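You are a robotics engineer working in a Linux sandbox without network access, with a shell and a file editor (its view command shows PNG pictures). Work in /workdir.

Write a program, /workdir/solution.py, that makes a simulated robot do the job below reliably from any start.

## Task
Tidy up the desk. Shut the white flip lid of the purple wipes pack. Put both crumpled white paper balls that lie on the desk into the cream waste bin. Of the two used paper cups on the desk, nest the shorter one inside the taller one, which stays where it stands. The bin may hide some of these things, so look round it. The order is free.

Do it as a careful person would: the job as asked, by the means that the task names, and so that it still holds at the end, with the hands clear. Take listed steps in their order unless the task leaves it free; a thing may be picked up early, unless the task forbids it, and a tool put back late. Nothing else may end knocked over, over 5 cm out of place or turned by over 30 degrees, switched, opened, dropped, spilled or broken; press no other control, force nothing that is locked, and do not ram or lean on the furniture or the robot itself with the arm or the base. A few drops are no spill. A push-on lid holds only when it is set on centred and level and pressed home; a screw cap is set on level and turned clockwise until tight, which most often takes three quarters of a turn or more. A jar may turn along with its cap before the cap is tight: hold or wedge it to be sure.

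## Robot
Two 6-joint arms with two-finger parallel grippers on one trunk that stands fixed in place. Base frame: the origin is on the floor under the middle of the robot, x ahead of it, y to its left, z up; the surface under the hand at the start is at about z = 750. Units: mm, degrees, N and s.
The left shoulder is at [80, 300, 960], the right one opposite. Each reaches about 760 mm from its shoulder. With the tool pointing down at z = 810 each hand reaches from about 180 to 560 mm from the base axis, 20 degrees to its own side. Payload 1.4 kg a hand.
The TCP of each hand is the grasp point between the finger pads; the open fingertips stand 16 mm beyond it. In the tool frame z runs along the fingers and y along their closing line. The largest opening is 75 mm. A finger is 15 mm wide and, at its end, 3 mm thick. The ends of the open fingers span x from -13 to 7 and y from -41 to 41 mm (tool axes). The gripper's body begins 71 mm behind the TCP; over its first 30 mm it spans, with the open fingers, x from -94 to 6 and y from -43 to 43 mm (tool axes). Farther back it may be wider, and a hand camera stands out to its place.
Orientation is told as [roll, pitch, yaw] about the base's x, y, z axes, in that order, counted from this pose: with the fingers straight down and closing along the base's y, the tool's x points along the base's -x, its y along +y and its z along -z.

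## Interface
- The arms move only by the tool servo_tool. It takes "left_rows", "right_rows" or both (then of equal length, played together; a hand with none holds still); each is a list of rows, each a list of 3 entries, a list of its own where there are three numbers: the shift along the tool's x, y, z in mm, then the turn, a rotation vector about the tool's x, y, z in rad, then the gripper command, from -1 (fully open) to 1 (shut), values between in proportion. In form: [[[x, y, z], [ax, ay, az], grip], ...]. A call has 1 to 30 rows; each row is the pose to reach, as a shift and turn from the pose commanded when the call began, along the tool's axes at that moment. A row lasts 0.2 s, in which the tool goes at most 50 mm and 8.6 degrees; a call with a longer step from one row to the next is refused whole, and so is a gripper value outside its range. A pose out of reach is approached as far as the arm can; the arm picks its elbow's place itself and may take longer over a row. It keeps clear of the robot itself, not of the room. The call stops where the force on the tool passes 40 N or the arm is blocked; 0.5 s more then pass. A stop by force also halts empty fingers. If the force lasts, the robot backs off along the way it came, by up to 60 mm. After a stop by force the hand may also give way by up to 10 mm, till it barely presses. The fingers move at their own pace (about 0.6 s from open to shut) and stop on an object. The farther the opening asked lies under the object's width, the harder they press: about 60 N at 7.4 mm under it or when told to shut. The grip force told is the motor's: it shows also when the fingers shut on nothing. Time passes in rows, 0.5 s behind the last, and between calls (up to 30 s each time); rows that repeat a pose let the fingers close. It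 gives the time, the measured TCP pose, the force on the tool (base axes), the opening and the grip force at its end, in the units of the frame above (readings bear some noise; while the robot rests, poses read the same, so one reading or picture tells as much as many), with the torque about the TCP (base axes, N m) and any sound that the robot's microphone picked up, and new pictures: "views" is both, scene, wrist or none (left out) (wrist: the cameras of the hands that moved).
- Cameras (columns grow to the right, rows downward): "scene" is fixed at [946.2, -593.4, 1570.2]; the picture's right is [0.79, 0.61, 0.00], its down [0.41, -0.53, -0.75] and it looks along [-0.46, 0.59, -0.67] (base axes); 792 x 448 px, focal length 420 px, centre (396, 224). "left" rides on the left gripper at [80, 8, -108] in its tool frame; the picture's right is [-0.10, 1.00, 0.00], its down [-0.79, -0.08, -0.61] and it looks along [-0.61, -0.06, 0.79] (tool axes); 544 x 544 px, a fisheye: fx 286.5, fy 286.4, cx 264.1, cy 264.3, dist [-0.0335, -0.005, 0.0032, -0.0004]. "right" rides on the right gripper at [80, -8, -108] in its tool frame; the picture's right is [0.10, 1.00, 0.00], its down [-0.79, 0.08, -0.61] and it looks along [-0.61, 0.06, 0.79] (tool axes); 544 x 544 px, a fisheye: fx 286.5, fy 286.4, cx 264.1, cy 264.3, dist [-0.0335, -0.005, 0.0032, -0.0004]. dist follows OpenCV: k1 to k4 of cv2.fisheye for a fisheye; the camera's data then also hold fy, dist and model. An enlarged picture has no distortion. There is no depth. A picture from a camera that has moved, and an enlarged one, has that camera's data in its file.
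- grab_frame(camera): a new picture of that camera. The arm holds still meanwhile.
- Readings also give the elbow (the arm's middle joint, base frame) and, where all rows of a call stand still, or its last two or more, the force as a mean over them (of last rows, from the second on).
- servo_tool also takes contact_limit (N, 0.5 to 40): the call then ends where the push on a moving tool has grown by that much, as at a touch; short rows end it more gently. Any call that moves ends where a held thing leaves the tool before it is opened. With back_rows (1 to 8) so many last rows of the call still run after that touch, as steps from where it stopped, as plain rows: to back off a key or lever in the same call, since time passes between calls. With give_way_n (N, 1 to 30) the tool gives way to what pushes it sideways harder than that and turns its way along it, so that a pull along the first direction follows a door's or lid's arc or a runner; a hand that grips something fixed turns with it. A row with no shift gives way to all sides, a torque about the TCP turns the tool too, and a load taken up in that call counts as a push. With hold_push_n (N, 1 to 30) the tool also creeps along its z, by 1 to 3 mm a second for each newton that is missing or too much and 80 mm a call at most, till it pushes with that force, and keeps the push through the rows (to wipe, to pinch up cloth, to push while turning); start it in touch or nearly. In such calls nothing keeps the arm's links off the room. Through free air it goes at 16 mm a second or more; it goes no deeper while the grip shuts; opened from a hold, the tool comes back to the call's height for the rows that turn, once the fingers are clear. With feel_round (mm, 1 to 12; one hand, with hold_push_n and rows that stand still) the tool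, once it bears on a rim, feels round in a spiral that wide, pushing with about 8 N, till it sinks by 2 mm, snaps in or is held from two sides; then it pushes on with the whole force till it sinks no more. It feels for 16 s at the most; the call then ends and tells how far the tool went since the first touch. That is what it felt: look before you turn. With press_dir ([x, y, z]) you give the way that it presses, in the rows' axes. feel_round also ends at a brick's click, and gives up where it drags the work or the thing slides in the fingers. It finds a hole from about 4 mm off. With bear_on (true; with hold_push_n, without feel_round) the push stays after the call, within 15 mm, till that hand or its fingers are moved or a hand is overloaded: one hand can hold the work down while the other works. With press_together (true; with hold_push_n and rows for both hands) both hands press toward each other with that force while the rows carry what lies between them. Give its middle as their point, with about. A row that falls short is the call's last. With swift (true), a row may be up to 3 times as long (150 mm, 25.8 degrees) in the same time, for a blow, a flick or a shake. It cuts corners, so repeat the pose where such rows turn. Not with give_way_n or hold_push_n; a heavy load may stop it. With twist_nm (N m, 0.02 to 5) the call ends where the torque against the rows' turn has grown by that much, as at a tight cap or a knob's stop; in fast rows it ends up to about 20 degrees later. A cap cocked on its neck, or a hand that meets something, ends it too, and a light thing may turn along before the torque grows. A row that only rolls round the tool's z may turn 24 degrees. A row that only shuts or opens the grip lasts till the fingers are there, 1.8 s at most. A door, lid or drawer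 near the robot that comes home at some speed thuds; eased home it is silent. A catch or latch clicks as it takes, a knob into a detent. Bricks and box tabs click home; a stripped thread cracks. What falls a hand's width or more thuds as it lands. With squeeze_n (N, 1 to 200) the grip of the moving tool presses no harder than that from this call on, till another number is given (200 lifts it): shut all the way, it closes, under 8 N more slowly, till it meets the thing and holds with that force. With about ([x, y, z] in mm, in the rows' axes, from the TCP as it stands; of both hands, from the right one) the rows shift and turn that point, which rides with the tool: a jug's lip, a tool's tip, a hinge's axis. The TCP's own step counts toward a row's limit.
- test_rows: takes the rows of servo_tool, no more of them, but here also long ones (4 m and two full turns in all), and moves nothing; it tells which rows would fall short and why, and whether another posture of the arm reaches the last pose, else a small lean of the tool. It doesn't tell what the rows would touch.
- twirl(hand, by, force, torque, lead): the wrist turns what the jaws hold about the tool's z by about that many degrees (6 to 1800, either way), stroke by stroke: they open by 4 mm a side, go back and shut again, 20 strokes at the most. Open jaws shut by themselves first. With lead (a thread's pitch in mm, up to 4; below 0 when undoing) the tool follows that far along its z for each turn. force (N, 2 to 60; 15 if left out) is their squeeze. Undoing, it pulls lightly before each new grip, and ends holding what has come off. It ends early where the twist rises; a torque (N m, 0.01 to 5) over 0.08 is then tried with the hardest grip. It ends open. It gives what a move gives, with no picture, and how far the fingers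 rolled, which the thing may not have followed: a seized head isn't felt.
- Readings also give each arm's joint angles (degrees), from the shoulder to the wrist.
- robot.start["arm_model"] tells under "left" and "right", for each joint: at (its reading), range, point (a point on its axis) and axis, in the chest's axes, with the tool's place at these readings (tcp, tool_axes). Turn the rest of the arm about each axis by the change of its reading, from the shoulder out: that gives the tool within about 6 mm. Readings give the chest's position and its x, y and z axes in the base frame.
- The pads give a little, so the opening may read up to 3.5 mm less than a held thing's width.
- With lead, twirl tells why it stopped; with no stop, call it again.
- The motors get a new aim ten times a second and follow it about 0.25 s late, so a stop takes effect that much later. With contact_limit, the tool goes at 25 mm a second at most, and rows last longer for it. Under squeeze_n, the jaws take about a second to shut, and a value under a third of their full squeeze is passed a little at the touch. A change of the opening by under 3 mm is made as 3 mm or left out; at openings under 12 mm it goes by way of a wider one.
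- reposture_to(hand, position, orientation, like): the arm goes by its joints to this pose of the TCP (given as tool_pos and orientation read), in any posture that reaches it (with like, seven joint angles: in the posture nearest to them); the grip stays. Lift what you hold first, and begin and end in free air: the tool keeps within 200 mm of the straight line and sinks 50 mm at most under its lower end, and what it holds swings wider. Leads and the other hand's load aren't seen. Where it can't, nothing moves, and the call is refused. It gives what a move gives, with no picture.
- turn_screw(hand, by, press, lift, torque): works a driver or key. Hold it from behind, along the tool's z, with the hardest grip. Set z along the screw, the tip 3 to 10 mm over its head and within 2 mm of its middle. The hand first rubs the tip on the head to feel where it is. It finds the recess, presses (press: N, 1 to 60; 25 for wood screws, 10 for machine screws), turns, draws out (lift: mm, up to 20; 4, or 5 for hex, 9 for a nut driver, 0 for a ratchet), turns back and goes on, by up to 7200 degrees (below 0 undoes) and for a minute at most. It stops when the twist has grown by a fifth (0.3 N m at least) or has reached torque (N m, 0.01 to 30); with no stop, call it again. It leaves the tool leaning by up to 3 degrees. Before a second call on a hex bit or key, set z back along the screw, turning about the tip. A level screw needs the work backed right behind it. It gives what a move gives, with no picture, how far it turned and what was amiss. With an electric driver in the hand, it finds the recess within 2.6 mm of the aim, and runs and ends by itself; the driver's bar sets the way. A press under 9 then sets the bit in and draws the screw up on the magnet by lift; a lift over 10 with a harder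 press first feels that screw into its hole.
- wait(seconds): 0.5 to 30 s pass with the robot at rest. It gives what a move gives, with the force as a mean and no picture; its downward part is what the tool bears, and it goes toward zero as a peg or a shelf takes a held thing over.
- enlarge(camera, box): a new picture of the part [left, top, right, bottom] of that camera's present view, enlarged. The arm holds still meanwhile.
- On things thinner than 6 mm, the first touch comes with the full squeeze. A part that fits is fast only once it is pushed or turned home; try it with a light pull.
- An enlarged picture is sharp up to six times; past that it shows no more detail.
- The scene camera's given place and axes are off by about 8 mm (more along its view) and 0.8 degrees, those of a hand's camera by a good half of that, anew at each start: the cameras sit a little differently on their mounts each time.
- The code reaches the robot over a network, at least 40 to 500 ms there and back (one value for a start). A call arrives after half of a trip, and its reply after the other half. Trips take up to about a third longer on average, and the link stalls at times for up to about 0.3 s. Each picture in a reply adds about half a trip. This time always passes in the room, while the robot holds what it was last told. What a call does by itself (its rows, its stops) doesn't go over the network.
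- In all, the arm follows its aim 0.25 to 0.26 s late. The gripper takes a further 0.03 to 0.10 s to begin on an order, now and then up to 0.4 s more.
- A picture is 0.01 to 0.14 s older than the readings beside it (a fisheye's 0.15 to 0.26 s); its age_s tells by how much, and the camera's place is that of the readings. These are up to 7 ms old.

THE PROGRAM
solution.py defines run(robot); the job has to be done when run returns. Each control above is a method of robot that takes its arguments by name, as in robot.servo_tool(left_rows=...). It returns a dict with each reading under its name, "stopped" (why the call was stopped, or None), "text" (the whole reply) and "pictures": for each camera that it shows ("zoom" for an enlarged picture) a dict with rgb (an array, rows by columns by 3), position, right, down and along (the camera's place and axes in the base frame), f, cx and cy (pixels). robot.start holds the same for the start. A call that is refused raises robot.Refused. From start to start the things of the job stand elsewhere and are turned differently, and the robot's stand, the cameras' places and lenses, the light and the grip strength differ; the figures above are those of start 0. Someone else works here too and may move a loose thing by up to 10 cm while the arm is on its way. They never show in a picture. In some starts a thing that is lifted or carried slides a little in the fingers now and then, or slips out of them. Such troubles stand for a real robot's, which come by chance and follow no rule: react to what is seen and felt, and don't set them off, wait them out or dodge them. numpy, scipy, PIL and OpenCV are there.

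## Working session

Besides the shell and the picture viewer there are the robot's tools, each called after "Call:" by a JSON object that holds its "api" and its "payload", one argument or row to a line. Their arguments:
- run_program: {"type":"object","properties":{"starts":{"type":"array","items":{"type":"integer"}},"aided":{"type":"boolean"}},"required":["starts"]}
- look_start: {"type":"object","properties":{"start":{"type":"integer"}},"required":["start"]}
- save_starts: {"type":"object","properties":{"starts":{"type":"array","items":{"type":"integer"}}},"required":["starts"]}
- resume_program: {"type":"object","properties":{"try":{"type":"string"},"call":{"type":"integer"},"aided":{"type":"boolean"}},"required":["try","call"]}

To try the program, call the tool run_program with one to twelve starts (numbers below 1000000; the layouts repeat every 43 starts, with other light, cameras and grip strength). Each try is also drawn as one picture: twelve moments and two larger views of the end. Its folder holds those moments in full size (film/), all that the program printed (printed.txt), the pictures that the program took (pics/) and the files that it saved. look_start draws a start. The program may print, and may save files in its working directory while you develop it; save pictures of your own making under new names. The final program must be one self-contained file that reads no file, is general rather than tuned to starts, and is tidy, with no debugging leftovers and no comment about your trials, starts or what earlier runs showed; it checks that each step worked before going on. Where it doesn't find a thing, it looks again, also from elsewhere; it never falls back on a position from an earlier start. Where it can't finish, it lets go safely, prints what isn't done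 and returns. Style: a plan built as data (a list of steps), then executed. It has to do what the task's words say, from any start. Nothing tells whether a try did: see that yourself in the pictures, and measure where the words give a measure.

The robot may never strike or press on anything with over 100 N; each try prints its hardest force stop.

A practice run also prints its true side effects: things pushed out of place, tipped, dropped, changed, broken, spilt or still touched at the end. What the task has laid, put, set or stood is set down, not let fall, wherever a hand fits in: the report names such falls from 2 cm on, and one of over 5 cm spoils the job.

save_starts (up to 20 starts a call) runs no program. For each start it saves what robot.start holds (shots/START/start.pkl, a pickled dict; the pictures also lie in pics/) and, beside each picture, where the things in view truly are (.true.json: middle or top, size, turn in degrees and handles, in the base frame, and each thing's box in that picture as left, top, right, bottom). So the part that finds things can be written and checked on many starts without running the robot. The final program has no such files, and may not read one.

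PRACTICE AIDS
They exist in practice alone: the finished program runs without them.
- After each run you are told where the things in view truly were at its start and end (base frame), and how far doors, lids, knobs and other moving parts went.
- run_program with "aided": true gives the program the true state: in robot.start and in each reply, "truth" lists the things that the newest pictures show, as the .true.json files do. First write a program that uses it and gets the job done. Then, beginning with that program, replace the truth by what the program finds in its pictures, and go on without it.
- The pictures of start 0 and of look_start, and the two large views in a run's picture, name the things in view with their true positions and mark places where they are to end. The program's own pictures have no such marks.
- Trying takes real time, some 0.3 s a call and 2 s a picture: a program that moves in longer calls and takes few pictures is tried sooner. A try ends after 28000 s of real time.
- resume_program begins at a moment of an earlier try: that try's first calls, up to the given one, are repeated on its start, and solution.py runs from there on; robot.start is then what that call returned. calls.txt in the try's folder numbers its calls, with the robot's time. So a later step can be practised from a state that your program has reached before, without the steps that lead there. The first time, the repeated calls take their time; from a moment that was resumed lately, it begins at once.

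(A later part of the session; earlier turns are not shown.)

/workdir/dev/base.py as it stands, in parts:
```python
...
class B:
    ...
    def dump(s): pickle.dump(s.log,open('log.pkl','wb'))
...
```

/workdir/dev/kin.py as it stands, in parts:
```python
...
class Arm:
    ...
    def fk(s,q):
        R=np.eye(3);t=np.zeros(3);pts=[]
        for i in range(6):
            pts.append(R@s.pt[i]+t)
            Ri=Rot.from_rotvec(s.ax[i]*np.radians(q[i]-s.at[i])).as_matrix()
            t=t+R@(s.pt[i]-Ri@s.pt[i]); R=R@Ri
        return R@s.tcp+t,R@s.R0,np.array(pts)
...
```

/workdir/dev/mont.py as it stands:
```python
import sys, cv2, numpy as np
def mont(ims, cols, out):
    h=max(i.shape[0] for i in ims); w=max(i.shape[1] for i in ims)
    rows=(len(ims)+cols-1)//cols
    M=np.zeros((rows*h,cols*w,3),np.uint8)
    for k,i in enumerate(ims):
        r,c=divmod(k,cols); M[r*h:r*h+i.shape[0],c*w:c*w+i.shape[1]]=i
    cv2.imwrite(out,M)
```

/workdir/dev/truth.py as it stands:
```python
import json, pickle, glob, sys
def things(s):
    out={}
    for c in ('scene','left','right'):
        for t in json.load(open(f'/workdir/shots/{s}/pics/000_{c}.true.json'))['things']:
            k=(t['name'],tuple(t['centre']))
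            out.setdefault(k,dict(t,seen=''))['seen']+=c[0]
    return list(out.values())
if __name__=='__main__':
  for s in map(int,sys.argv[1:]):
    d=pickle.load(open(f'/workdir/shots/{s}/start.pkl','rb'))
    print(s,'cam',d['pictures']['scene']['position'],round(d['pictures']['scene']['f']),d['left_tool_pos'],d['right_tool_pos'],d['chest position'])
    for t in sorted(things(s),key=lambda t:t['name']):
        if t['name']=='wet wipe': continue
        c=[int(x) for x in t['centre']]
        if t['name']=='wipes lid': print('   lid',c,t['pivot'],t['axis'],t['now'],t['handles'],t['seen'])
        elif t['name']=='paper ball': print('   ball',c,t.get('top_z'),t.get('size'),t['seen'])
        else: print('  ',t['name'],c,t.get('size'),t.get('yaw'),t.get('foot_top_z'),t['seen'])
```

Call:
{"api": "run_program", "payload": {
  "starts": [0],
  "aided": true
}}

```text
start 0: the program ran to its end; ended at 58 s after 40 calls; force stops 0; side effects: none; picture: runs/006_start0/film.png
truly, at the start (base frame, mm): wipes lid middle [660.0, 204.0, 845.0], turned to 100.0 degrees (shut 0.0, open 150.0); paper ball middle [722.0, -298.0, 773.0]; waste bin middle [477.0, -80.0, 878.0], turned 95.0 degrees; paper ball middle [487.0, 205.0, 768.0]; used paper cup middle [481.0, -304.0, 799.0], turned 2.0 degrees; tall used paper cup middle [674.0, -156.0, 808.0], turned 152.0 degrees; wet wipe middle [660.0, 170.0, 799.0], its own corners [[592.0, 132.0, 798.0], [593.0, 203.0, 802.0], [728.0, 203.0, 802.0], [727.0, 132.0, 798.0]], 36% lying open; wet wipes pack middle [660.0, 170.0, 781.0], turned -90.0 degrees
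truly, at the end (base frame, mm): wipes lid middle [663.0, 168.0, 816.0], turned to -0.0 degrees (shut 0.0, open 150.0); paper ball middle [722.0, -298.0, 773.0]; waste bin middle [477.0, -80.0, 878.0], turned 95.0 degrees; paper ball middle [492.0, -102.0, 772.0]; used paper cup middle [481.0, -304.0, 799.0], turned 2.0 degrees; tall used paper cup middle [674.0, -156.0, 808.0], turned 152.0 degrees; wet wipes pack middle [663.0, 169.0, 781.0], turned -89.0 degrees; binned tissue middle [482.0, -93.0, 763.0], its own corners [[529.0, -123.0, 795.0], [558.0, -35.0, 760.0], [437.0, -75.0, 787.0], [421.0, -154.0, 754.0]], 75% lying open; earbud case lid middle [864.0, 180.0, 771.0], turned to -0.0 degrees (shut 0.0, open 105.0); earbud case middle [865.0, 180.0, 757.0], turned -78.0 degrees; discarded note middle [450.0, -50.0, 754.0], its own corners [[503.0, -61.0, 754.0], [461.0, 3.0, 754.0], [397.0, -39.0, 754.0], [439.0, -103.0, 754.0]], 100% lying open; ctrl key middle [868.0, 102.0, 766.0], slid to -0.0 (shut 0.0, open 1.0); fn key middle [868.0, 81.0, 766.0], slid to -0.0 (shut 0.0, open 1.0); lock key middle [868.0, 62.0, 766.0], slid to -0.0 (shut 0.0, open 1.0); shift key middle [886.0, 92.0, 766.0], slid to -0.0 (shut 0.0, open 1.0); click pad middle [818.0, -26.0, 766.0], slid to -0.0 (shut 0.0, open 1.0)
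truly, parts that move: wipes lid turns from 0 (shut) to 150 (open) degrees: 100 at the start, -0 to 100 on the way, -0 at the end; earbud case lid turns from 0 (shut) to 105 (open) degrees: -0 at the start, -0 to -0 on the way, -0 at the end; ctrl key slides from 0 (shut) to 1 (open) mm: -0 at the start, -0 to -0 on the way, -0 at the end; small notebook cover turns from 0 (shut) to 175 (open) degrees: -0 at the start, -0 to -0 on the way, -0 at the end; fn key slides from 0 (shut) to 1 (open) mm: -0 at the start, -0 to -0 on the way, -0 at the end; click pad slides from 0 (shut) to 1 (open) mm: -0 at the start, -0 to -0 on the way, -0 at the end; lock key slides from 0 (shut) to 1 (open) mm: -0 at the start, -0 to -0 on the way, -0 at the end; second alt key slides from 0 (shut) to 1 (open) mm: -0 at the start, -0 to -0 on the way, -0 at the end
```

```bash
cd /workdir; grep -v "^right\|^chest\|^left_[a-z]*[_ ]\?[a-z]*:\|^time\|^left j" runs/006_start0/out.txt | sed 's/ q \[.*\]//' | cut -c1-170; python3 -c "
import cv2,sys,glob
sys.path.insert(0,'dev')
from mont import *
fs=sorted(glob.glob('runs/006_start0/pics/*zoom*.png'))
ims=[cv2.resize((np.clip(cv2.imread(f)*1.0/255,0,1)**0.6*255).astype(np.uint8)[:,150:650],None,fx=.7,fy=.7,interpolation=cv2.INTER_AREA) for f in fs]
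mont(ims,5,'dev/a.png')"
```

```text
move [487. 205. 868.] t 1.9 [487.1, 207.8, 870.5] [-0.1, -5.5, -10.0] F [-5.7, 1.7, -0.2] w 74.9 0.1 None 
move [487. 205. 868.] t 3.0 [487.6, 204.8, 867.5] [-0.1, -4.8, -10.0] F [-5.1, 1.6, -0.2] w 74.9 0.0 None 
move [487. 205. 771.] t 5.4 [490.3, 203.0, 775.2] [-0.2, -5.5, -10.0] F [-0.2, 0.6, 1.3] w 74.9 0.1 None 
move [487. 205. 771.] t 6.6 [485.6, 204.6, 769.9] [0.1, -4.7, -10.0] F [-3.8, 1.3, 1.3] w 74.9 0.1 None 
grip t 12.8 [484.3, 204.8, 767.3] [0.1, -4.8, -10.0] F [0.1, 1.0, 0.0] w 26.2 6.6 None 
move [487. 205. 888.] t 15.1 [483.4, 205.7, 876.6] [0.2, -3.2, -10.0] F [0.6, 0.1, -2.6] w 26.2 6.6 None 
move [ 487.  205. 1090.] t 18.1 [485.9, 202.8, 1094.8] [-0.1, -44.9, -9.8] F [2.0, 0.3, 0.0] w 26.2 6.7 None 
move [ 477.  -80. 1080.] t 21.1 [477.3, -75.2, 1086.3] [1.2, -45.7, -42.5] F [-1.3, 1.7, 0.3] w 26.2 6.6 None 
move [ 477.  -80. 1080.] t 22.2 [478.4, -80.7, 1084.5] [0.2, -46.1, -42.4] F [-2.4, 2.7, 0.2] w 26.2 6.9 None 
move [492. -95. 985.] t 24.0 [489.7, -95.2, 989.3] [0.0, -40.3, -42.1] F [0.3, -0.4, 2.2] w 26.2 6.7 None 
move [492. -95. 985.] t 25.2 [490.6, -94.6, 983.2] [0.0, -39.3, -42.0] F [-0.8, 0.1, 2.3] w 26.2 6.1 None 
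grip t 27.6 [490.5, -94.7, 983.2] [0.0, -39.3, -42.0] F [0.0, 0.4, 3.2] w 74.9 0.0 None 
move [ 477.  -80. 1090.] t 29.7 [478.2, -82.3, 1064.4] [-0.2, -43.7, -41.9] F [-2.2, 1.0, -1.8] w 74.9 0.0 None 
move [ 600.  260. 1050.] t 34.1 [589.8, 232.9, 1065.4] [-0.5, -37.5, -7.6] F [-4.9, 0.2, -0.5] w 12.2 0.3 None 
move [660. 245. 911.] t 36.3 [652.8, 243.4, 901.2] [0.3, -33.1, -5.8] F [-11.2, -0.1, -1.8] w 0.0 0.1 None 
move [660. 245. 911.] t 37.7 [662.4, 244.1, 907.5] [0.0, -35.3, -5.0] F [7.4, -1.3, -0.5] w 0.0 0.1 None 
move [660. 245. 873.] t 39.1 [657.0, 246.1, 864.3] [0.0, -34.0, -4.8] F [-10.5, 0.4, -2.2] w 0.0 0.1 None 
move [660. 245. 873.] t 40.2 [660.5, 246.4, 872.0] [0.0, -35.1, -4.9] F [1.3, -0.4, -0.5] w 0.0 0.0 None 
move [660. 195. 869.] t 43.0 [663.4, 198.6, 884.0] [-0.4, -36.5, -4.6] F [-7.6, 0.8, 0.1] w 0.0 0.1 None 
move [660. 160. 861.] t 45.6 [658.9, 160.2, 862.7] [0.1, -35.1, -5.1] F [-8.6, 2.0, -0.5] w 0.0 0.1 None 
move [660. 152. 839.] t 48.2 [660.5, 151.7, 841.5] [-0.1, -35.2, -5.0] F [0.2, 0.7, 0.9] w 0.0 0.1 None 
move [660. 152. 836.] t 50.0 [660.8, 151.3, 838.7] [-0.1, -35.3, -5.0] F [2.0, -0.1, 3.3] w 0.0 0.2 None 
[8.8]
move [661. 151. 833.] t 51.9 [662.0, 150.9, 836.1] [-0.1, -35.8, -4.9] F [4.3, -0.6, 4.3] w 0.0 0.1 None 
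[6.0]
move [662. 151. 830.] t 53.7 [664.6, 150.0, 834.5] [-0.2, -36.5, -4.8] F [3.0, 0.2, 4.5] w 0.0 0.1 None 
[4.5]
move [665. 150. 828.] t 55.7 [664.1, 150.4, 830.6] [-0.2, -36.4, -4.9] F [-0.3, 0.7, 5.4] w 0.0 0.1 None 
heard: click
[-0.0]
move [630. 170. 931.] t 57.9 [627.3, 167.4, 905.6] [0.4, -34.5, -4.9] F [9.0, -3.1, 0.8] w 0.0 0.0 None 
```

View /workdir/dev/a.png

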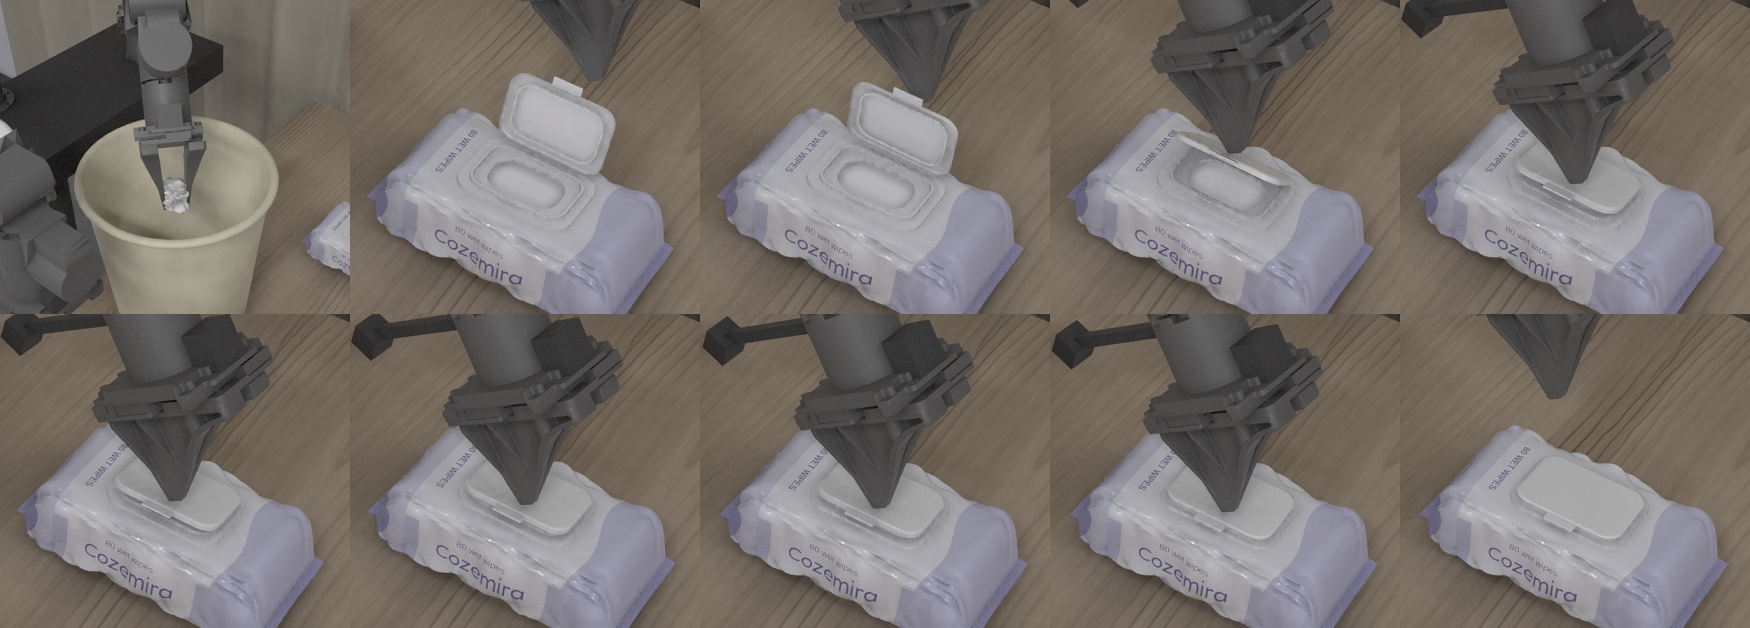

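```bash
cd /workdir; cat dev/base.py > solution.py; sed -n '/^class Arm/,/^D=np/p' dev/kin.py | head -n -1 >> solution.py; cat >> solution.py <<'E'
def run(robot):
    h='right'; arm=Arm(robot.start['arm_model'][h]); r=robot.start
    Q=lambda r:np.array(r[h+'_joint angles'])[[0,1,3,4,5,6]]
    log=[]; st={'q':arm.at.copy()}
    def goq(q,n,hold=0,tag=''):
        q0=st['q']; p0,R0,_=arm.fk(q0); rows=[]
        for k in list(range(1,n+1))+[n]*hold:
            p,R,_=arm.fk(q0+(q-q0)*k/n); rows.append([(R0.T@(p-p0)).tolist(),Rot.from_matrix(R0.T@R).as_rotvec().tolist(),-1])
        r=robot.servo_tool(**{h+'_rows':rows}); st['q']=q.copy(); log.append((tag,r['time'],q.copy(),Q(r),r[h+'_force'],r['stopped']))
    qa=np.array([-15,25,80,35,88,0.]); qb=np.array([-12,55,55,12,90,0.])
    goq(qa,12,tag='big')
    for k in range(3): goq(qa,1,3,'hold')
    for base in (qa,qb):
        goq(base,12,tag='big')
        for k in range(2): goq(base,1,3,'hold')
        for sgn in (np.array([1,-1,-1,1,1,1.]),):
            for d in (.5,1,1.5,2,3,4,3.5,3,2.5,2,1.5,1,0,-2):
                goq(base+sgn*d,1,1,'step')
            goq(base+sgn*3,2,0,'jump'); goq(base+sgn*3,1,0,'hold'); goq(base+sgn*3,1,8,'hold')
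            goq(base-sgn*1,8,0,'slow'); goq(base-sgn*1,1,0,'hold'); goq(base-sgn*1,1,8,'hold')
    pickle.dump(log,open('log.pkl','wb'))
E
```

```text
(no output)
```

Call:
{"api": "run_program", "payload": {
  "starts": [0,14],
  "aided": true
}}

```text
start 0: the program ran to its end; ended at 75 s after 50 calls; force stops 0; side effects: none; picture: runs/007_start0/film.png
truly, at the start (base frame, mm): wipes lid middle [660.0, 204.0, 845.0], turned to 100.0 degrees (shut 0.0, open 150.0); paper ball middle [722.0, -298.0, 773.0]; waste bin middle [477.0, -80.0, 878.0], turned 95.0 degrees; paper ball middle [487.0, 205.0, 768.0]; used paper cup middle [481.0, -304.0, 799.0], turned 2.0 degrees; tall used paper cup middle [674.0, -156.0, 808.0], turned 152.0 degrees; wet wipe middle [660.0, 170.0, 799.0], its own corners [[592.0, 132.0, 798.0], [593.0, 203.0, 802.0], [728.0, 203.0, 802.0], [727.0, 132.0, 798.0]], 36% lying open; wet wipes pack middle [660.0, 170.0, 781.0], turned -90.0 degrees
truly, at the end (base frame, mm): wipes lid middle [660.0, 204.0, 845.0], turned to 100.0 degrees (shut 0.0, open 150.0); paper ball middle [722.0, -298.0, 773.0]; waste bin middle [477.0, -80.0, 878.0], turned 95.0 degrees; paper ball middle [487.0, 205.0, 768.0]; used paper cup middle [481.0, -304.0, 799.0], turned 2.0 degrees; tall used paper cup middle [674.0, -156.0, 808.0], turned 152.0 degrees; bottle cap middle [855.0, -387.0, 940.0], turned -90.0 degrees; charging plug middle [665.0, -469.0, 754.0], turned 90.0 degrees; drinking bottle middle [855.0, -385.0, 845.0], turned -90.0 degrees; charging cable middle [827.0, -578.0, 759.0]; laptop charger middle [850.0, -668.0, 860.0], turned -180.0 degrees; sticky note middle [750.0, -689.0, 1060.0], turned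 -180.0 degrees; wet wipe middle [660.0, 170.0, 799.0], its own corners [[592.0, 132.0, 798.0], [593.0, 203.0, 802.0], [728.0, 203.0, 802.0], [727.0, 132.0, 798.0]], 36% lying open; wet wipes pack middle [660.0, 170.0, 781.0], turned -90.0 degrees; forward arrow key middle [871.0, -170.0, 766.0], slid to -0.0 (shut 0.0, open 1.0); sticky note middle [870.0, -689.0, 1080.0], turned 180.0 degrees
truly, parts that move: wipes lid turns from 0 (shut) to 150 (open) degrees: 100 at the start, 100 to 100 on the way, 100 at the end; forward arrow key slides from 0 (shut) to 1 (open) mm: -0 at the start, -0 to -0 on the way, -0 at the end; end key slides from 0 (shut) to 1 (open) mm: -0 at the start, -0 to -0 on the way, -0 at the end; down arrow key slides from 0 (shut) to 1 (open) mm: -0 at the start, -0 to -0 on the way, -0 at the end

start 14: the program ran to its end; ended at 70 s after 50 calls; force stops 0; side effects: none; picture: runs/007_start14/film.png
truly, at the start (base frame, mm): wipes lid middle [660.0, 204.0, 845.0], turned to 100.0 degrees (shut 0.0, open 150.0); paper ball middle [722.0, -298.0, 773.0]; waste bin middle [445.0, -60.0, 878.0], turned 1.0 degrees; paper ball middle [487.0, 205.0, 768.0]; used paper cup middle [468.0, -278.0, 799.0], turned 88.0 degrees; tall used paper cup middle [661.0, -128.0, 808.0], turned 96.0 degrees; binned tissue middle [430.0, -65.0, 765.0], its own corners [[394.0, -108.0, 796.0], [485.0, -143.0, 760.0], [448.0, -22.0, 786.0], [375.0, 0.0, 754.0]], 71% lying open; wet wipe middle [660.0, 170.0, 799.0], its own corners [[592.0, 132.0, 798.0], [593.0, 203.0, 802.0], [728.0, 203.0, 802.0], [727.0, 132.0, 798.0]], 36% lying open; wet wipes pack middle [660.0, 170.0, 781.0], turned -90.0 degrees; charging plug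 middle [665.0, -469.0, 754.0], turned 90.0 degrees
truly, at the end (base frame, mm): wipes lid middle [660.0, 204.0, 845.0], turned to 100.0 degrees (shut 0.0, open 150.0); paper ball middle [722.0, -298.0, 773.0]; waste bin middle [445.0, -60.0, 878.0], turned 1.0 degrees; paper ball middle [487.0, 205.0, 768.0]; used paper cup middle [468.0, -278.0, 799.0], turned 88.0 degrees; tall used paper cup middle [661.0, -128.0, 808.0], turned 96.0 degrees; bottle cap middle [855.0, -387.0, 940.0], turned -90.0 degrees; charging plug middle [665.0, -469.0, 754.0], turned 90.0 degrees; drinking bottle middle [855.0, -385.0, 845.0], turned -90.0 degrees; charging cable middle [827.0, -578.0, 759.0]; laptop charger middle [850.0, -668.0, 860.0], turned -180.0 degrees; sticky note middle [750.0, -689.0, 1060.0], turned -180.0 degrees; wet wipe middle [660.0, 170.0, 799.0], its own corners [[592.0, 132.0, 798.0], [593.0, 203.0, 802.0], [728.0, 203.0, 802.0], [727.0, 132.0, 798.0]], 36% lying open; wet wipes pack middle [660.0, 170.0, 781.0], turned -90.0 degrees; forward arrow key middle [871.0, -170.0, 766.0], slid to -0.0 (shut 0.0, open 1.0); end key middle [889.0, -171.0, 766.0], slid to -0.0 (shut 0.0, open 1.0)
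truly, parts that move: wipes lid turns from 0 (shut) to 150 (open) degrees: 100 at the start, 100 to 100 on the way, 100 at the end; second shift key slides from 0 (shut) to 1 (open) mm: -0 at the start, -0 to -0 on the way, -0 at the end; forward arrow key slides from 0 (shut) to 1 (open) mm: -0 at the start, -0 to -0 on the way, -0 at the end; end key slides from 0 (shut) to 1 (open) mm: -0 at the start, -0 to -0 on the way, -0 at the end
```

```bash
cd /workdir; python3 -c "
import pickle,numpy as np
np.set_printoptions(precision=1,suppress=True,linewidth=200,sign='+')
A=pickle.load(open('runs/007_start0/log.pkl','rb'));B=pickle.load(open('runs/007_start14/log.pkl','rb'))
for a,b in zip(A,B): print(a[0],'%.0f'%a[2][0]*0 or round(a[2][0],1),' '.join('%+.1f'%x for x in a[3]-a[2]),'|',' '.join('%+.1f'%x for x in b[3]-b[2]))
"
```

```text
big -15.0 +0.3 +0.6 +0.8 +0.2 +0.2 +0.1 | +0.4 +1.1 +0.1 +0.6 +0.4 -0.1
hold -15.0 +0.3 +0.7 +0.8 +0.2 +0.2 +0.1 | +0.4 +1.0 +0.1 +0.6 +0.5 -0.1
hold -15.0 +0.3 +0.6 +0.8 +0.2 +0.2 +0.1 | +0.4 +1.0 +0.1 +0.6 +0.5 -0.1
hold -15.0 +0.3 +0.7 +0.8 +0.2 +0.2 +0.1 | +0.4 +1.0 +0.1 +0.6 +0.5 -0.1
big -15.0 +0.3 +0.6 +0.8 +0.2 +0.2 +0.1 | +0.4 +1.0 +0.0 +0.6 +0.5 -0.1
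hold -15.0 +0.3 +0.6 +0.7 +0.2 +0.2 +0.1 | +0.3 +1.0 +0.0 +0.6 +0.5 -0.1
hold -15.0 +0.3 +0.6 +0.7 +0.2 +0.2 +0.1 | +0.3 +1.0 +0.0 +0.6 +0.5 -0.1
step -14.5 +0.1 +0.9 +0.5 -0.2 +0.3 +0.0 | +0.1 +1.0 +0.0 +0.1 +0.0 -0.2
step -14.0 -0.2 +1.2 +0.0 +0.1 -0.2 -0.3 | -0.1 +1.1 +0.3 -0.3 -0.2 -0.1
step -13.5 -0.2 +1.2 -0.1 +0.2 -0.3 -0.2 | -0.2 +0.7 +0.2 -0.1 -0.1 -0.3
step -13.0 -0.1 +0.9 +0.0 -0.1 -0.2 -0.1 | -0.1 +0.9 +0.5 -0.3 +0.1 -0.2
step -12.0 +0.0 +1.0 +0.4 -0.3 -0.3 -0.2 | -0.2 +0.6 +0.8 -0.5 -0.4 -0.2
step -11.0 +0.0 +0.4 +0.8 -0.6 -0.1 -0.3 | -0.2 +0.6 +0.9 -0.4 -0.3 -0.6
step -11.5 +0.0 -0.1 +0.4 -0.2 -0.2 +0.1 | +0.1 +0.1 +0.4 -0.1 +0.0 -0.1
step -12.0 +0.1 -0.5 +0.2 +0.0 +0.0 +0.0 | +0.2 -0.4 +0.0 +0.1 +0.4 +0.3
step -12.5 +0.1 -1.0 +0.3 -0.3 +0.3 +0.2 | +0.1 -0.9 +0.1 -0.1 +0.1 +0.4
step -13.0 +0.2 -0.6 -0.1 +0.2 +0.3 +0.0 | +0.2 -0.8 +0.2 +0.1 +0.2 +0.5
step -13.5 +0.2 -0.6 -0.4 +0.3 +0.5 +0.3 | +0.3 -0.6 -0.1 +0.1 +0.5 +0.3
step -14.0 +0.2 -0.7 -0.5 +0.5 +0.4 +0.4 | +0.2 -0.4 +0.0 +0.0 +0.2 +0.2
step -15.0 +0.2 -0.5 -0.7 +0.9 +0.6 +0.5 | +0.3 -1.0 +0.4 -0.2 +0.5 +0.4
step -17.0 +0.2 -0.7 -0.2 +0.4 +0.6 +0.5 | +0.4 -0.5 -0.4 +0.6 +0.5 +0.6
jump -12.0 +0.0 +0.4 +0.9 -0.7 -0.3 -0.1 | +0.0 +0.4 +0.6 -0.1 -0.3 -0.2
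hold -12.0 +0.0 +0.4 +0.9 -0.7 -0.3 -0.1 | +0.0 +0.4 +0.6 -0.1 -0.3 -0.3
hold -12.0 +0.0 +0.4 +0.9 -0.7 -0.3 -0.1 | +0.0 +0.3 +0.6 -0.1 -0.3 -0.2
slow -16.0 +0.2 -0.7 -0.3 +0.2 +0.4 +0.2 | +0.1 -0.9 -0.1 +0.2 +0.4 +0.4
hold -16.0 +0.2 -0.7 -0.3 +0.2 +0.4 +0.2 | +0.1 -1.0 -0.1 +0.3 +0.4 +0.4
hold -16.0 +0.2 -0.7 -0.3 +0.2 +0.4 +0.2 | +0.1 -0.9 -0.1 +0.3 +0.4 +0.4
big -12.0 -0.2 -0.9 +1.2 -0.1 -0.2 -0.1 | -0.2 -0.9 +0.9 +0.4 -0.3 -0.5
hold -12.0 -0.2 -0.9 +1.2 -0.1 -0.2 -0.1 | -0.2 -0.8 +0.8 +0.3 -0.1 -0.3
hold -12.0 -0.2 -0.9 +1.2 -0.1 -0.2 -0.1 | -0.2 -0.8 +0.8 +0.3 -0.1 -0.3
step -11.5 -0.1 -0.5 +0.1 -0.3 -0.2 +0.0 | -0.3 -0.1 -0.5 +0.4 -0.2 -0.2
step -11.0 -0.1 +0.0 +0.0 +0.2 -0.4 -0.4 | -0.4 +0.4 +0.1 -0.2 -0.5 -0.6
step -10.5 -0.1 +0.5 +0.1 +0.2 -0.2 -0.2 | -0.1 +0.8 +0.2 -0.1 -0.1 -0.3
step -10.0 -0.1 +0.9 -0.1 +0.2 -0.2 +0.0 | -0.3 +1.2 -0.3 +0.4 -0.2 -0.2
step -9.0 +0.0 +1.3 +0.2 +0.0 -0.1 -0.1 | -0.2 +1.1 +0.0 +0.3 -0.1 -0.4
step -8.0 -0.2 +1.1 +0.4 -0.3 -0.4 -0.3 | -0.4 +1.2 -0.4 +0.3 -0.5 -0.3
step -8.5 +0.0 +0.6 -0.1 +0.1 -0.2 +0.1 | -0.1 +0.7 -0.8 +0.7 -0.1 +0.0
step -9.0 +0.2 +0.2 +0.1 -0.3 +0.3 +0.3 | +0.2 +0.2 -0.8 +0.6 +0.3 +0.5
step -9.5 +0.1 -0.3 -0.4 +0.1 +0.2 +0.1 | +0.1 -0.3 -0.4 +0.2 +0.4 +0.1
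step -10.0 +0.3 -0.6 -0.6 +0.3 +0.5 +0.1 | +0.2 -0.8 -0.5 +0.4 +0.3 +0.1
step -10.5 +0.0 -0.4 -1.0 +0.5 +0.1 +0.1 | +0.0 -0.6 -0.4 +0.2 +0.0 +0.4
step -11.0 +0.0 -0.4 -0.9 +0.5 -0.1 +0.1 | +0.1 -0.4 -0.9 +0.7 +0.1 +0.3
step -12.0 +0.0 -0.5 -1.0 +0.8 +0.1 +0.2 | +0.2 -1.0 +0.0 +0.1 +0.3 +0.4
step -14.0 +0.1 -0.8 -0.1 +0.1 +0.3 +0.3 | -0.2 -1.1 +0.0 +0.3 -0.1 +0.4
jump -9.0 +0.1 +0.9 +0.6 -0.2 -0.1 +0.0 | +0.3 +1.0 +0.6 -0.1 -0.3 -0.4
hold -9.0 +0.2 +0.9 +0.6 -0.2 -0.1 +0.0 | +0.2 +1.0 +0.4 -0.1 -0.3 -0.4
hold -9.0 +0.2 +0.9 +0.6 -0.2 -0.1 +0.1 | +0.2 +0.9 +0.3 -0.1 -0.3 -0.4
slow -13.0 +0.2 -0.5 -1.1 +0.8 +0.4 +0.4 | +0.1 -0.8 -0.1 +0.1 +0.0 +0.4
hold -13.0 +0.2 -0.5 -1.0 +0.8 +0.4 +0.4 | +0.1 -0.8 -0.1 +0.1 +0.0 +0.4
hold -13.0 +0.2 -0.5 -1.0 +0.8 +0.4 +0.4 | +0.1 -0.7 -0.1 +0.1 +0.0 +0.4
```

```bash
cd /workdir; cat > dev/feas.py <<'E'
import sys,numpy as np,os
sys.path.insert(0,'/workdir/dev')
from truth import things
def rot(ax,a):
    a=np.radians(np.asarray(a,float)); c,s=np.cos(a),np.sin(a); i,j=(ax+1)%3,(ax+2)%3
    R=np.zeros(a.shape+(3,3)); R[...,ax,ax]=1; R[...,i,i]=c; R[...,j,j]=c; R[...,j,i]=s; R[...,i,j]=-s; return R
D=np.diag([-1.,1,-1])
def ori(y,t,r): return rot(2,y)@rot(1,-np.asarray(t,float))@D@rot(2,r)
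A_,B_=264.,252.2
def ik(p,R,base=np.array([60,-300,960.])):
    W=p+R@np.array([-44.1,0,-166.2])-base; q1=np.degrees(np.arctan2(W[...,1],W[...,0]))
    L=np.swapaxes(rot(2,q1),-1,-2)@R; z=L[...,2]
    q5=np.degrees(np.arcsin(np.clip(z[...,1],-1,1))); pit=np.degrees(np.arctan2(z[...,0],z[...,2]))%360
    M=np.swapaxes(rot(1,pit)@rot(0,-q5),-1,-2)@L; q6=np.degrees(np.arctan2(M[...,1,0],M[...,0,0]))
    r=np.hypot(W[...,0],W[...,1])-20-74*np.sin(np.radians(pit)); h=W[...,2]-74*np.cos(np.radians(pit)); d=np.hypot(r,h)
    bend=np.degrees(np.arccos(np.clip((d*d-A_**2-B_**2)/(2*A_*B_),-1,1)))
    q2=np.degrees(np.arctan2(r,h)-np.arctan2(B_*np.sin(np.radians(bend)),A_+B_*np.cos(np.radians(bend)))); q3=bend+13.75; q4=pit-q2-q3
    ok=(d<A_+B_-2)&(q3<172)&(abs(q4)<85)&(abs(q5)<85)&(abs(q6)<114)&(q2>-85)&(q2<115)
    Z=rot(2,q1); pl=lambda r,h:base+(Z@np.stack([r+20,0*r,h],-1)[...,None])[...,0]
    E=pl(A_*np.sin(np.radians(q2)),A_*np.cos(np.radians(q2))); J=pl(r,h)
    return ok,E,J,W+base,A_+B_-d
def hand(w):
    F=[(4,1.5,12,3),(-2,1.5,12,3),(3,2.5,0,4),(-12,2.5,0,4),(1,4,-14,6),(-13,4,-14,6),(-24,4,-14,6),(-2,8,-33,9),(-20,8,-33,9),(-38,8,-33,9),(-5,11,-52,12),(-28,11,-52,12),(-55,11,-52,12),(-6,13,-70,13),(-31,13,-70,13),(-56,13,-70,13),(-82,13,-70,13)]
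    S=[(x,s*(y+w/2),z,r) for x,y,z,r in F for s in(1,-1)]+[(x,y,-88,17) for x in(-10,-44,-78) for y in(-30,0,30)]+[(-44,0,-120,33),(-85,0,-120,22),(-44,0,-166,40),(84,-8,-113,16),(60,-6,-116,7),(40,-4,-118,7),(20,-2,-120,7)]
    return np.array(S,float)
def cone(P,c,r0,r1,h):
    z=P[...,2]-750; r=np.hypot(P[...,0]-c[0],P[...,1]-c[1])-(r0+(r1-r0)*np.clip(z/h,0,1)); up=z-h
    return np.where((r>0)&(up>0),np.hypot(r,up),np.maximum(r,up))
def clear(p,R,obs,w=75):
    ok,E,J,W,slack=ik(p,R); S=hand(w); P=p[:,None]+np.einsum('nij,kj->nki',R,S[:,:3]); rad=S[:,3]
    P=np.concatenate([P,J[:,None],((J+W)/2)[:,None]]+[(J+(E-J)*k)[:,None] for k in(.25,.5,.75)],1); rad=np.r_[rad,45,42,38,36,36]
    desk=(P[...,2]-750-rad).min(1); c=np.full(len(p),99.)
    for o in obs: c=np.minimum(c,(cone(P,*o)-rad).min(1))
    return ok,desk,c,slack
if __name__=='__main__':
  G=np.stack(np.meshgrid(np.arange(-70,71,5),np.arange(0,76,3),np.arange(-90,91,6),indexing='ij'),-1).reshape(-1,3).astype(float); R=ori(*G.T)
  for s in range(31):
    T=things(s); g=lambda n:[np.array(t['centre']) for t in T if t['name']==n]
    ball=[b for b in g('paper ball') if b[1]<0][0]; S=g('used paper cup')[0]; Tl=g('tall used paper cup')[0]; bn=g('waste bin')[0]
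    out=[]
    for withS in(1,0):
        obs=[(bn,95,122,255),(Tl,27,37,115)]+[(S,27,37,98)]*withS
        best=None
        for dz in(0,6):
            p=ball+[0,0,dz]-8*R[:,:,2]; k=ik(p,R)[0]&(abs(R[:,2,1])<.5); idx=np.nonzero(k)[0]
            ok,desk,c,slack=clear(p[idx],R[idx],obs); sc=np.minimum(np.minimum(desk*1.5,c),15)-np.abs(R[idx,2,1])*8-dz*.2; i=sc.argmax()
            if best is None or sc[i]>best[0]: best=(sc[i],G[idx[i]],dz,desk[i],c[i],slack[i],np.degrees(np.arcsin(R[idx[i],2,1])))
        out.append('%s dz%d desk %.0f obs %.0f slack %.0f inc %.0f'%best[1:])
        if best[4]>10: break
    print(s,ball[:2],'S',S[:2],'T',Tl[:2],' || '.join(out))
E
python3 dev/feas.py
```

```text
0 [ 722. -298.] S [ 481. -304.] T [ 674. -156.] [-35.  51.   0.] dz0 desk 14 obs 17 slack 9 inc 0
1 [ 722. -348.] S [ 455. -365.] T [ 627. -309.] [15. 45. 42.] dz6 desk 3 obs 3 slack 3 inc 28 || [15. 45. 42.] dz6 desk 3 obs 3 slack 3 inc 28
2 [ 722. -298.] S [ 460. -260.] T [ 681. -212.] [40. 54.  6.] dz0 desk 10 obs 14 slack 5 inc 5
3 [ 722. -298.] S [ 619. -328.] T [ 814. -273.] [-20.  45. -18.] dz6 desk 12 obs -0 slack 5 inc -13 || [-15.  42.   0.] dz0 desk 14 obs 19 slack 2 inc 0
4 [ 722. -348.] S [ 483. -402.] T [ 804. -312.] [-40.  54.   0.] dz0 desk 10 obs 16 slack 14 inc 0
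5 [ 772. -248.] S [ 507. -274.] T [766. -95.] [-5. 57. -6.] dz6 desk 10 obs 47 slack 3 inc -5
6 [ 722. -298.] S [ 599. -359.] T [ 824. -293.] [-35.  51.   0.] dz0 desk 14 obs 15 slack 9 inc 0
7 [ 722. -298.] S [ 458. -267.] T [ 825. -281.] [-40.  54.   0.] dz0 desk 10 obs 42 slack 8 inc 0
8 [ 722. -348.] S [ 445. -394.] T [ 712. -169.] [ 0. 42.  0.] dz0 desk 14 obs 16 slack 5 inc 0
9 [ 772. -298.] S [ 535. -347.] T [ 687. -276.] [ 0. 54. 36.] dz6 desk 2 obs -26 slack 3 inc 28 || [ 0. 54. 36.] dz6 desk 2 obs -26 slack 3 inc 28
10 [ 772. -248.] S [ 647. -226.] T [ 757. -123.] [20. 60. 24.] dz6 desk 4 obs 1 slack 3 inc 21 || [-5. 57. -6.] dz6 desk 10 obs 18 slack 3 inc -5
11 [ 722. -298.] S [ 489. -268.] T [ 693. -161.] [-35.  51.   0.] dz0 desk 14 obs 15 slack 9 inc 0
12 [ 722. -298.] S [ 592. -334.] T [659. -91.] [-40.  54.   0.] dz0 desk 10 obs 15 slack 8 inc 0
13 [ 672. -348.] S [ 465. -382.] T [ 628. -238.] [ 5. 33.  0.] dz0 desk 14 obs 15 slack 17 inc 0
14 [ 722. -298.] S [ 468. -278.] T [ 661. -128.] [-40.  54.   0.] dz0 desk 10 obs 32 slack 8 inc 0
15 [ 672. -248.] S [ 453. -311.] T [ 775. -236.] [-50.  48.   0.] dz0 desk 14 obs 23 slack 6 inc 0
16 [ 722. -298.] S [ 488. -231.] T [ 701. -155.] [-40.  54.   0.] dz0 desk 10 obs 20 slack 8 inc 0
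17 [ 772. -298.] S [ 510. -353.] T [ 706. -218.] [15. 60. 30.] dz6 desk 4 obs 6 slack 6 inc 26 || [15. 60. 30.] dz6 desk 4 obs 6 slack 6 inc 26
18 [ 772. -298.] S [ 590. -317.] T [ 738. -137.] [ 15.  57. -12.] dz6 desk 11 obs 19 slack 6 inc -10
19 [ 772. -248.] S [ 598. -282.] T [750. -50.] [ 20.  57. -12.] dz6 desk 11 obs 15 slack 3 inc -10
20 [ 772. -248.] S [ 587. -252.] T [732. -47.] [15. 57. -6.] dz6 desk 10 obs 24 slack 4 inc -5
21 [ 722. -348.] S [ 578. -449.] T [ 621. -275.] [ 0. 42. 12.] dz0 desk 9 obs 14 slack 5 inc 8
22 [ 722. -348.] S [ 612. -410.] T [ 720. -250.] [ 5. 42.  6.] dz0 desk 12 obs 6 slack 3 inc 4 || [20. 54.  0.] dz0 desk 10 obs 17 slack 32 inc 0
23 [ 722. -298.] S [ 410. -358.] T [ 672. -202.] [30. 54.  0.] dz0 desk 10 obs 15 slack 26 inc 0
24 [ 672. -298.] S [ 389. -223.] T [ 670. -200.] [20. 54.  0.] dz0 desk 10 obs 17 slack 89 inc 0
25 [ 722. -248.] S [ 543. -285.] T [671. -51.] [-35.  54.   0.] dz0 desk 10 obs 58 slack 7 inc 0
26 [ 722. -298.] S [ 496. -407.] T [ 704. -175.] [-15.  42.   0.] dz0 desk 14 obs 16 slack 2 inc 0
27 [ 672. -298.] S [ 359. -340.] T [631. -98.] [-60.  54.   0.] dz0 desk 10 obs 29 slack 3 inc 0
28 [ 722. -298.] S [ 543. -283.] T [ 705. -106.] [-40.  54.   0.] dz0 desk 10 obs 50 slack 8 inc 0
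29 [ 722. -298.] S [ 402. -307.] T [ 825. -272.] [-35.  51.   0.] dz0 desk 14 obs 19 slack 9 inc 0
30 [ 772. -298.] S [ 547. -411.] T [ 710. -216.] [15. 60. 24.] dz6 desk 4 obs 6 slack 6 inc 21 || [15. 60. 24.] dz6 desk 4 obs 6 slack 6 inc 21
```

```bash
cd /workdir; cat > dev/feas2.py <<'E'
from feas import *
G=np.stack(np.meshgrid(np.arange(-70,71,5),np.arange(30,86,3),np.arange(-120,121,6),indexing='ij'),-1).reshape(-1,3).astype(float); R=ori(*G.T)
for s in (1,9,17,30,3,10):
    T=things(s); g=lambda n:[np.array(t['centre']) for t in T if t['name']==n]
    ball=[b for b in g('paper ball') if b[1]<0][0]; S=g('used paper cup')[0]; Tl=g('tall used paper cup')[0]; bn=g('waste bin')[0]
    obs=[(bn,95,122,255),(Tl,27,37,115)]+[(S,27,37,98)]*(s in(3,10))
    def best(p,w,cond):
        idx=np.nonzero(ik(p,R)[0]&cond)[0]
        ok,desk,c,slack=clear(p[idx],R[idx],obs,w); sc=np.minimum(desk*1.5,c); i=sc.argmax()
        return sc[i],'%s desk %.0f obs %.0f slack %.0f inc %.0f'%(G[idx[i]],desk[i],c[i],slack[i],np.degrees(np.arcsin(R[idx[i],2,1])))
    for off in (0,6,12,18):
        print(s,'pinch off',off,max(best(ball-8*R[:,:,2]-off*(np.cos(a)*R[:,:,2]+np.sin(a)*R[:,:,0]),75,abs(R[:,2,1])<.77)+(a,) for a in (0,.5,1,1.57))[1:])
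    for off in (0,10):
        print(s,'drag',off,best(np.r_[ball[:2],790]+[-off*.7,-off*.7,0]-14*R[:,:,2],0,True)[1])
E
cd dev; python3 feas2.py
```

```text
1 pinch off 0 ('[20. 48. 30.] desk 0 obs -1 slack 6 inc 22', 1.57)
1 pinch off 6 ('[20. 48. 36.] desk 3 obs 4 slack 3 inc 26', 1)
1 pinch off 12 ('[15. 48. 36.] desk 5 obs 7 slack 4 inc 26', 1.57)
1 pinch off 18 ('[ 25.  39. 120.] desk 9 obs 13 slack 5 inc 33', 0)
1 drag 0 [40. 72. 72.] desk 30 obs 37 slack 4 inc 65
1 drag 10 [40. 69. 66.] desk 31 obs 47 slack 5 inc 59
9 pinch off 0 ('[ 10.  48. 108.] desk -11 obs -15 slack 3 inc 45', 1.57)
9 pinch off 6 ('[ 10.  48. 102.] desk -7 obs -10 slack 4 inc 47', 0)
9 pinch off 12 ('[ 20.  51. 114.] desk -3 obs -5 slack 3 inc 45', 0)
9 pinch off 18 ('[15. 54. 72.] desk -2 obs -2 slack 2 inc 50', 0.5)
9 drag 0 [30. 78. 72.] desk 18 obs 17 slack 3 inc 68
9 drag 10 [30. 75. 90.] desk 20 obs 25 slack 5 inc 75
17 pinch off 0 ('[10. 57. 24.] desk 1 obs -1 slack 3 inc 20', 1.57)
17 pinch off 6 ('[15. 60. 24.] desk 4 obs 6 slack 6 inc 21', 1)
17 pinch off 12 ('[20. 60. 24.] desk 8 obs 13 slack 5 inc 21', 0.5)
17 pinch off 18 ('[20. 60. 30.] desk 12 obs 17 slack 6 inc 26', 0.5)
17 drag 0 [25. 66. 78.] desk 36 obs 53 slack 5 inc 63
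17 drag 10 [25. 63. 84.] desk 36 obs 56 slack 6 inc 62
30 pinch off 0 ('[10. 57. 24.] desk 1 obs 0 slack 3 inc 20', 1.57)
30 pinch off 6 ('[15. 57. 24.] desk 5 obs 7 slack 3 inc 20', 0)
30 pinch off 12 ('[15. 60. 30.] desk 9 obs 13 slack 5 inc 26', 1)
30 pinch off 18 ('[20. 60. 30.] desk 12 obs 18 slack 6 inc 26', 0.5)
30 drag 0 [25. 66. 78.] desk 36 obs 58 slack 5 inc 63
30 drag 10 [25. 63. 90.] desk 37 obs 56 slack 7 inc 63
3 pinch off 0 ('[-15.  45. -24.] desk 3 obs -1 slack 10 inc -17', 1.57)
3 pinch off 6 ('[-15.  45. -18.] desk 10 obs 1 slack 6 inc -13', 1.57)
3 pinch off 12 ('[-15.  45. -18.] desk 17 obs 3 slack 6 inc -13', 1)
3 pinch off 18 ('[-15.  45. -12.] desk 26 obs 5 slack 5 inc -8', 1)
3 drag 0 [-15.  42.  -6.] desk 36 obs 10 slack 3 inc -4
3 drag 10 [45. 84. 84.] desk 5 obs 7 slack 9 inc 82
10 pinch off 0 ('[20. 60. 24.] desk -2 obs 2 slack 3 inc 21', 1.57)
10 pinch off 6 ('[20. 60. 24.] desk 4 obs 2 slack 3 inc 21', 1)
10 pinch off 12 ('[25. 63. 36.] desk 4 obs 8 slack 6 inc 32', 0.5)
10 pinch off 18 ('[25. 63. 42.] desk 5 obs 8 slack 8 inc 37', 0.5)
10 drag 0 [ 25.  54. 114.] desk 35 obs 18 slack 2 inc 48
10 drag 10 [ 30.  57. 120.] desk 24 obs 23 slack 5 inc 47
```

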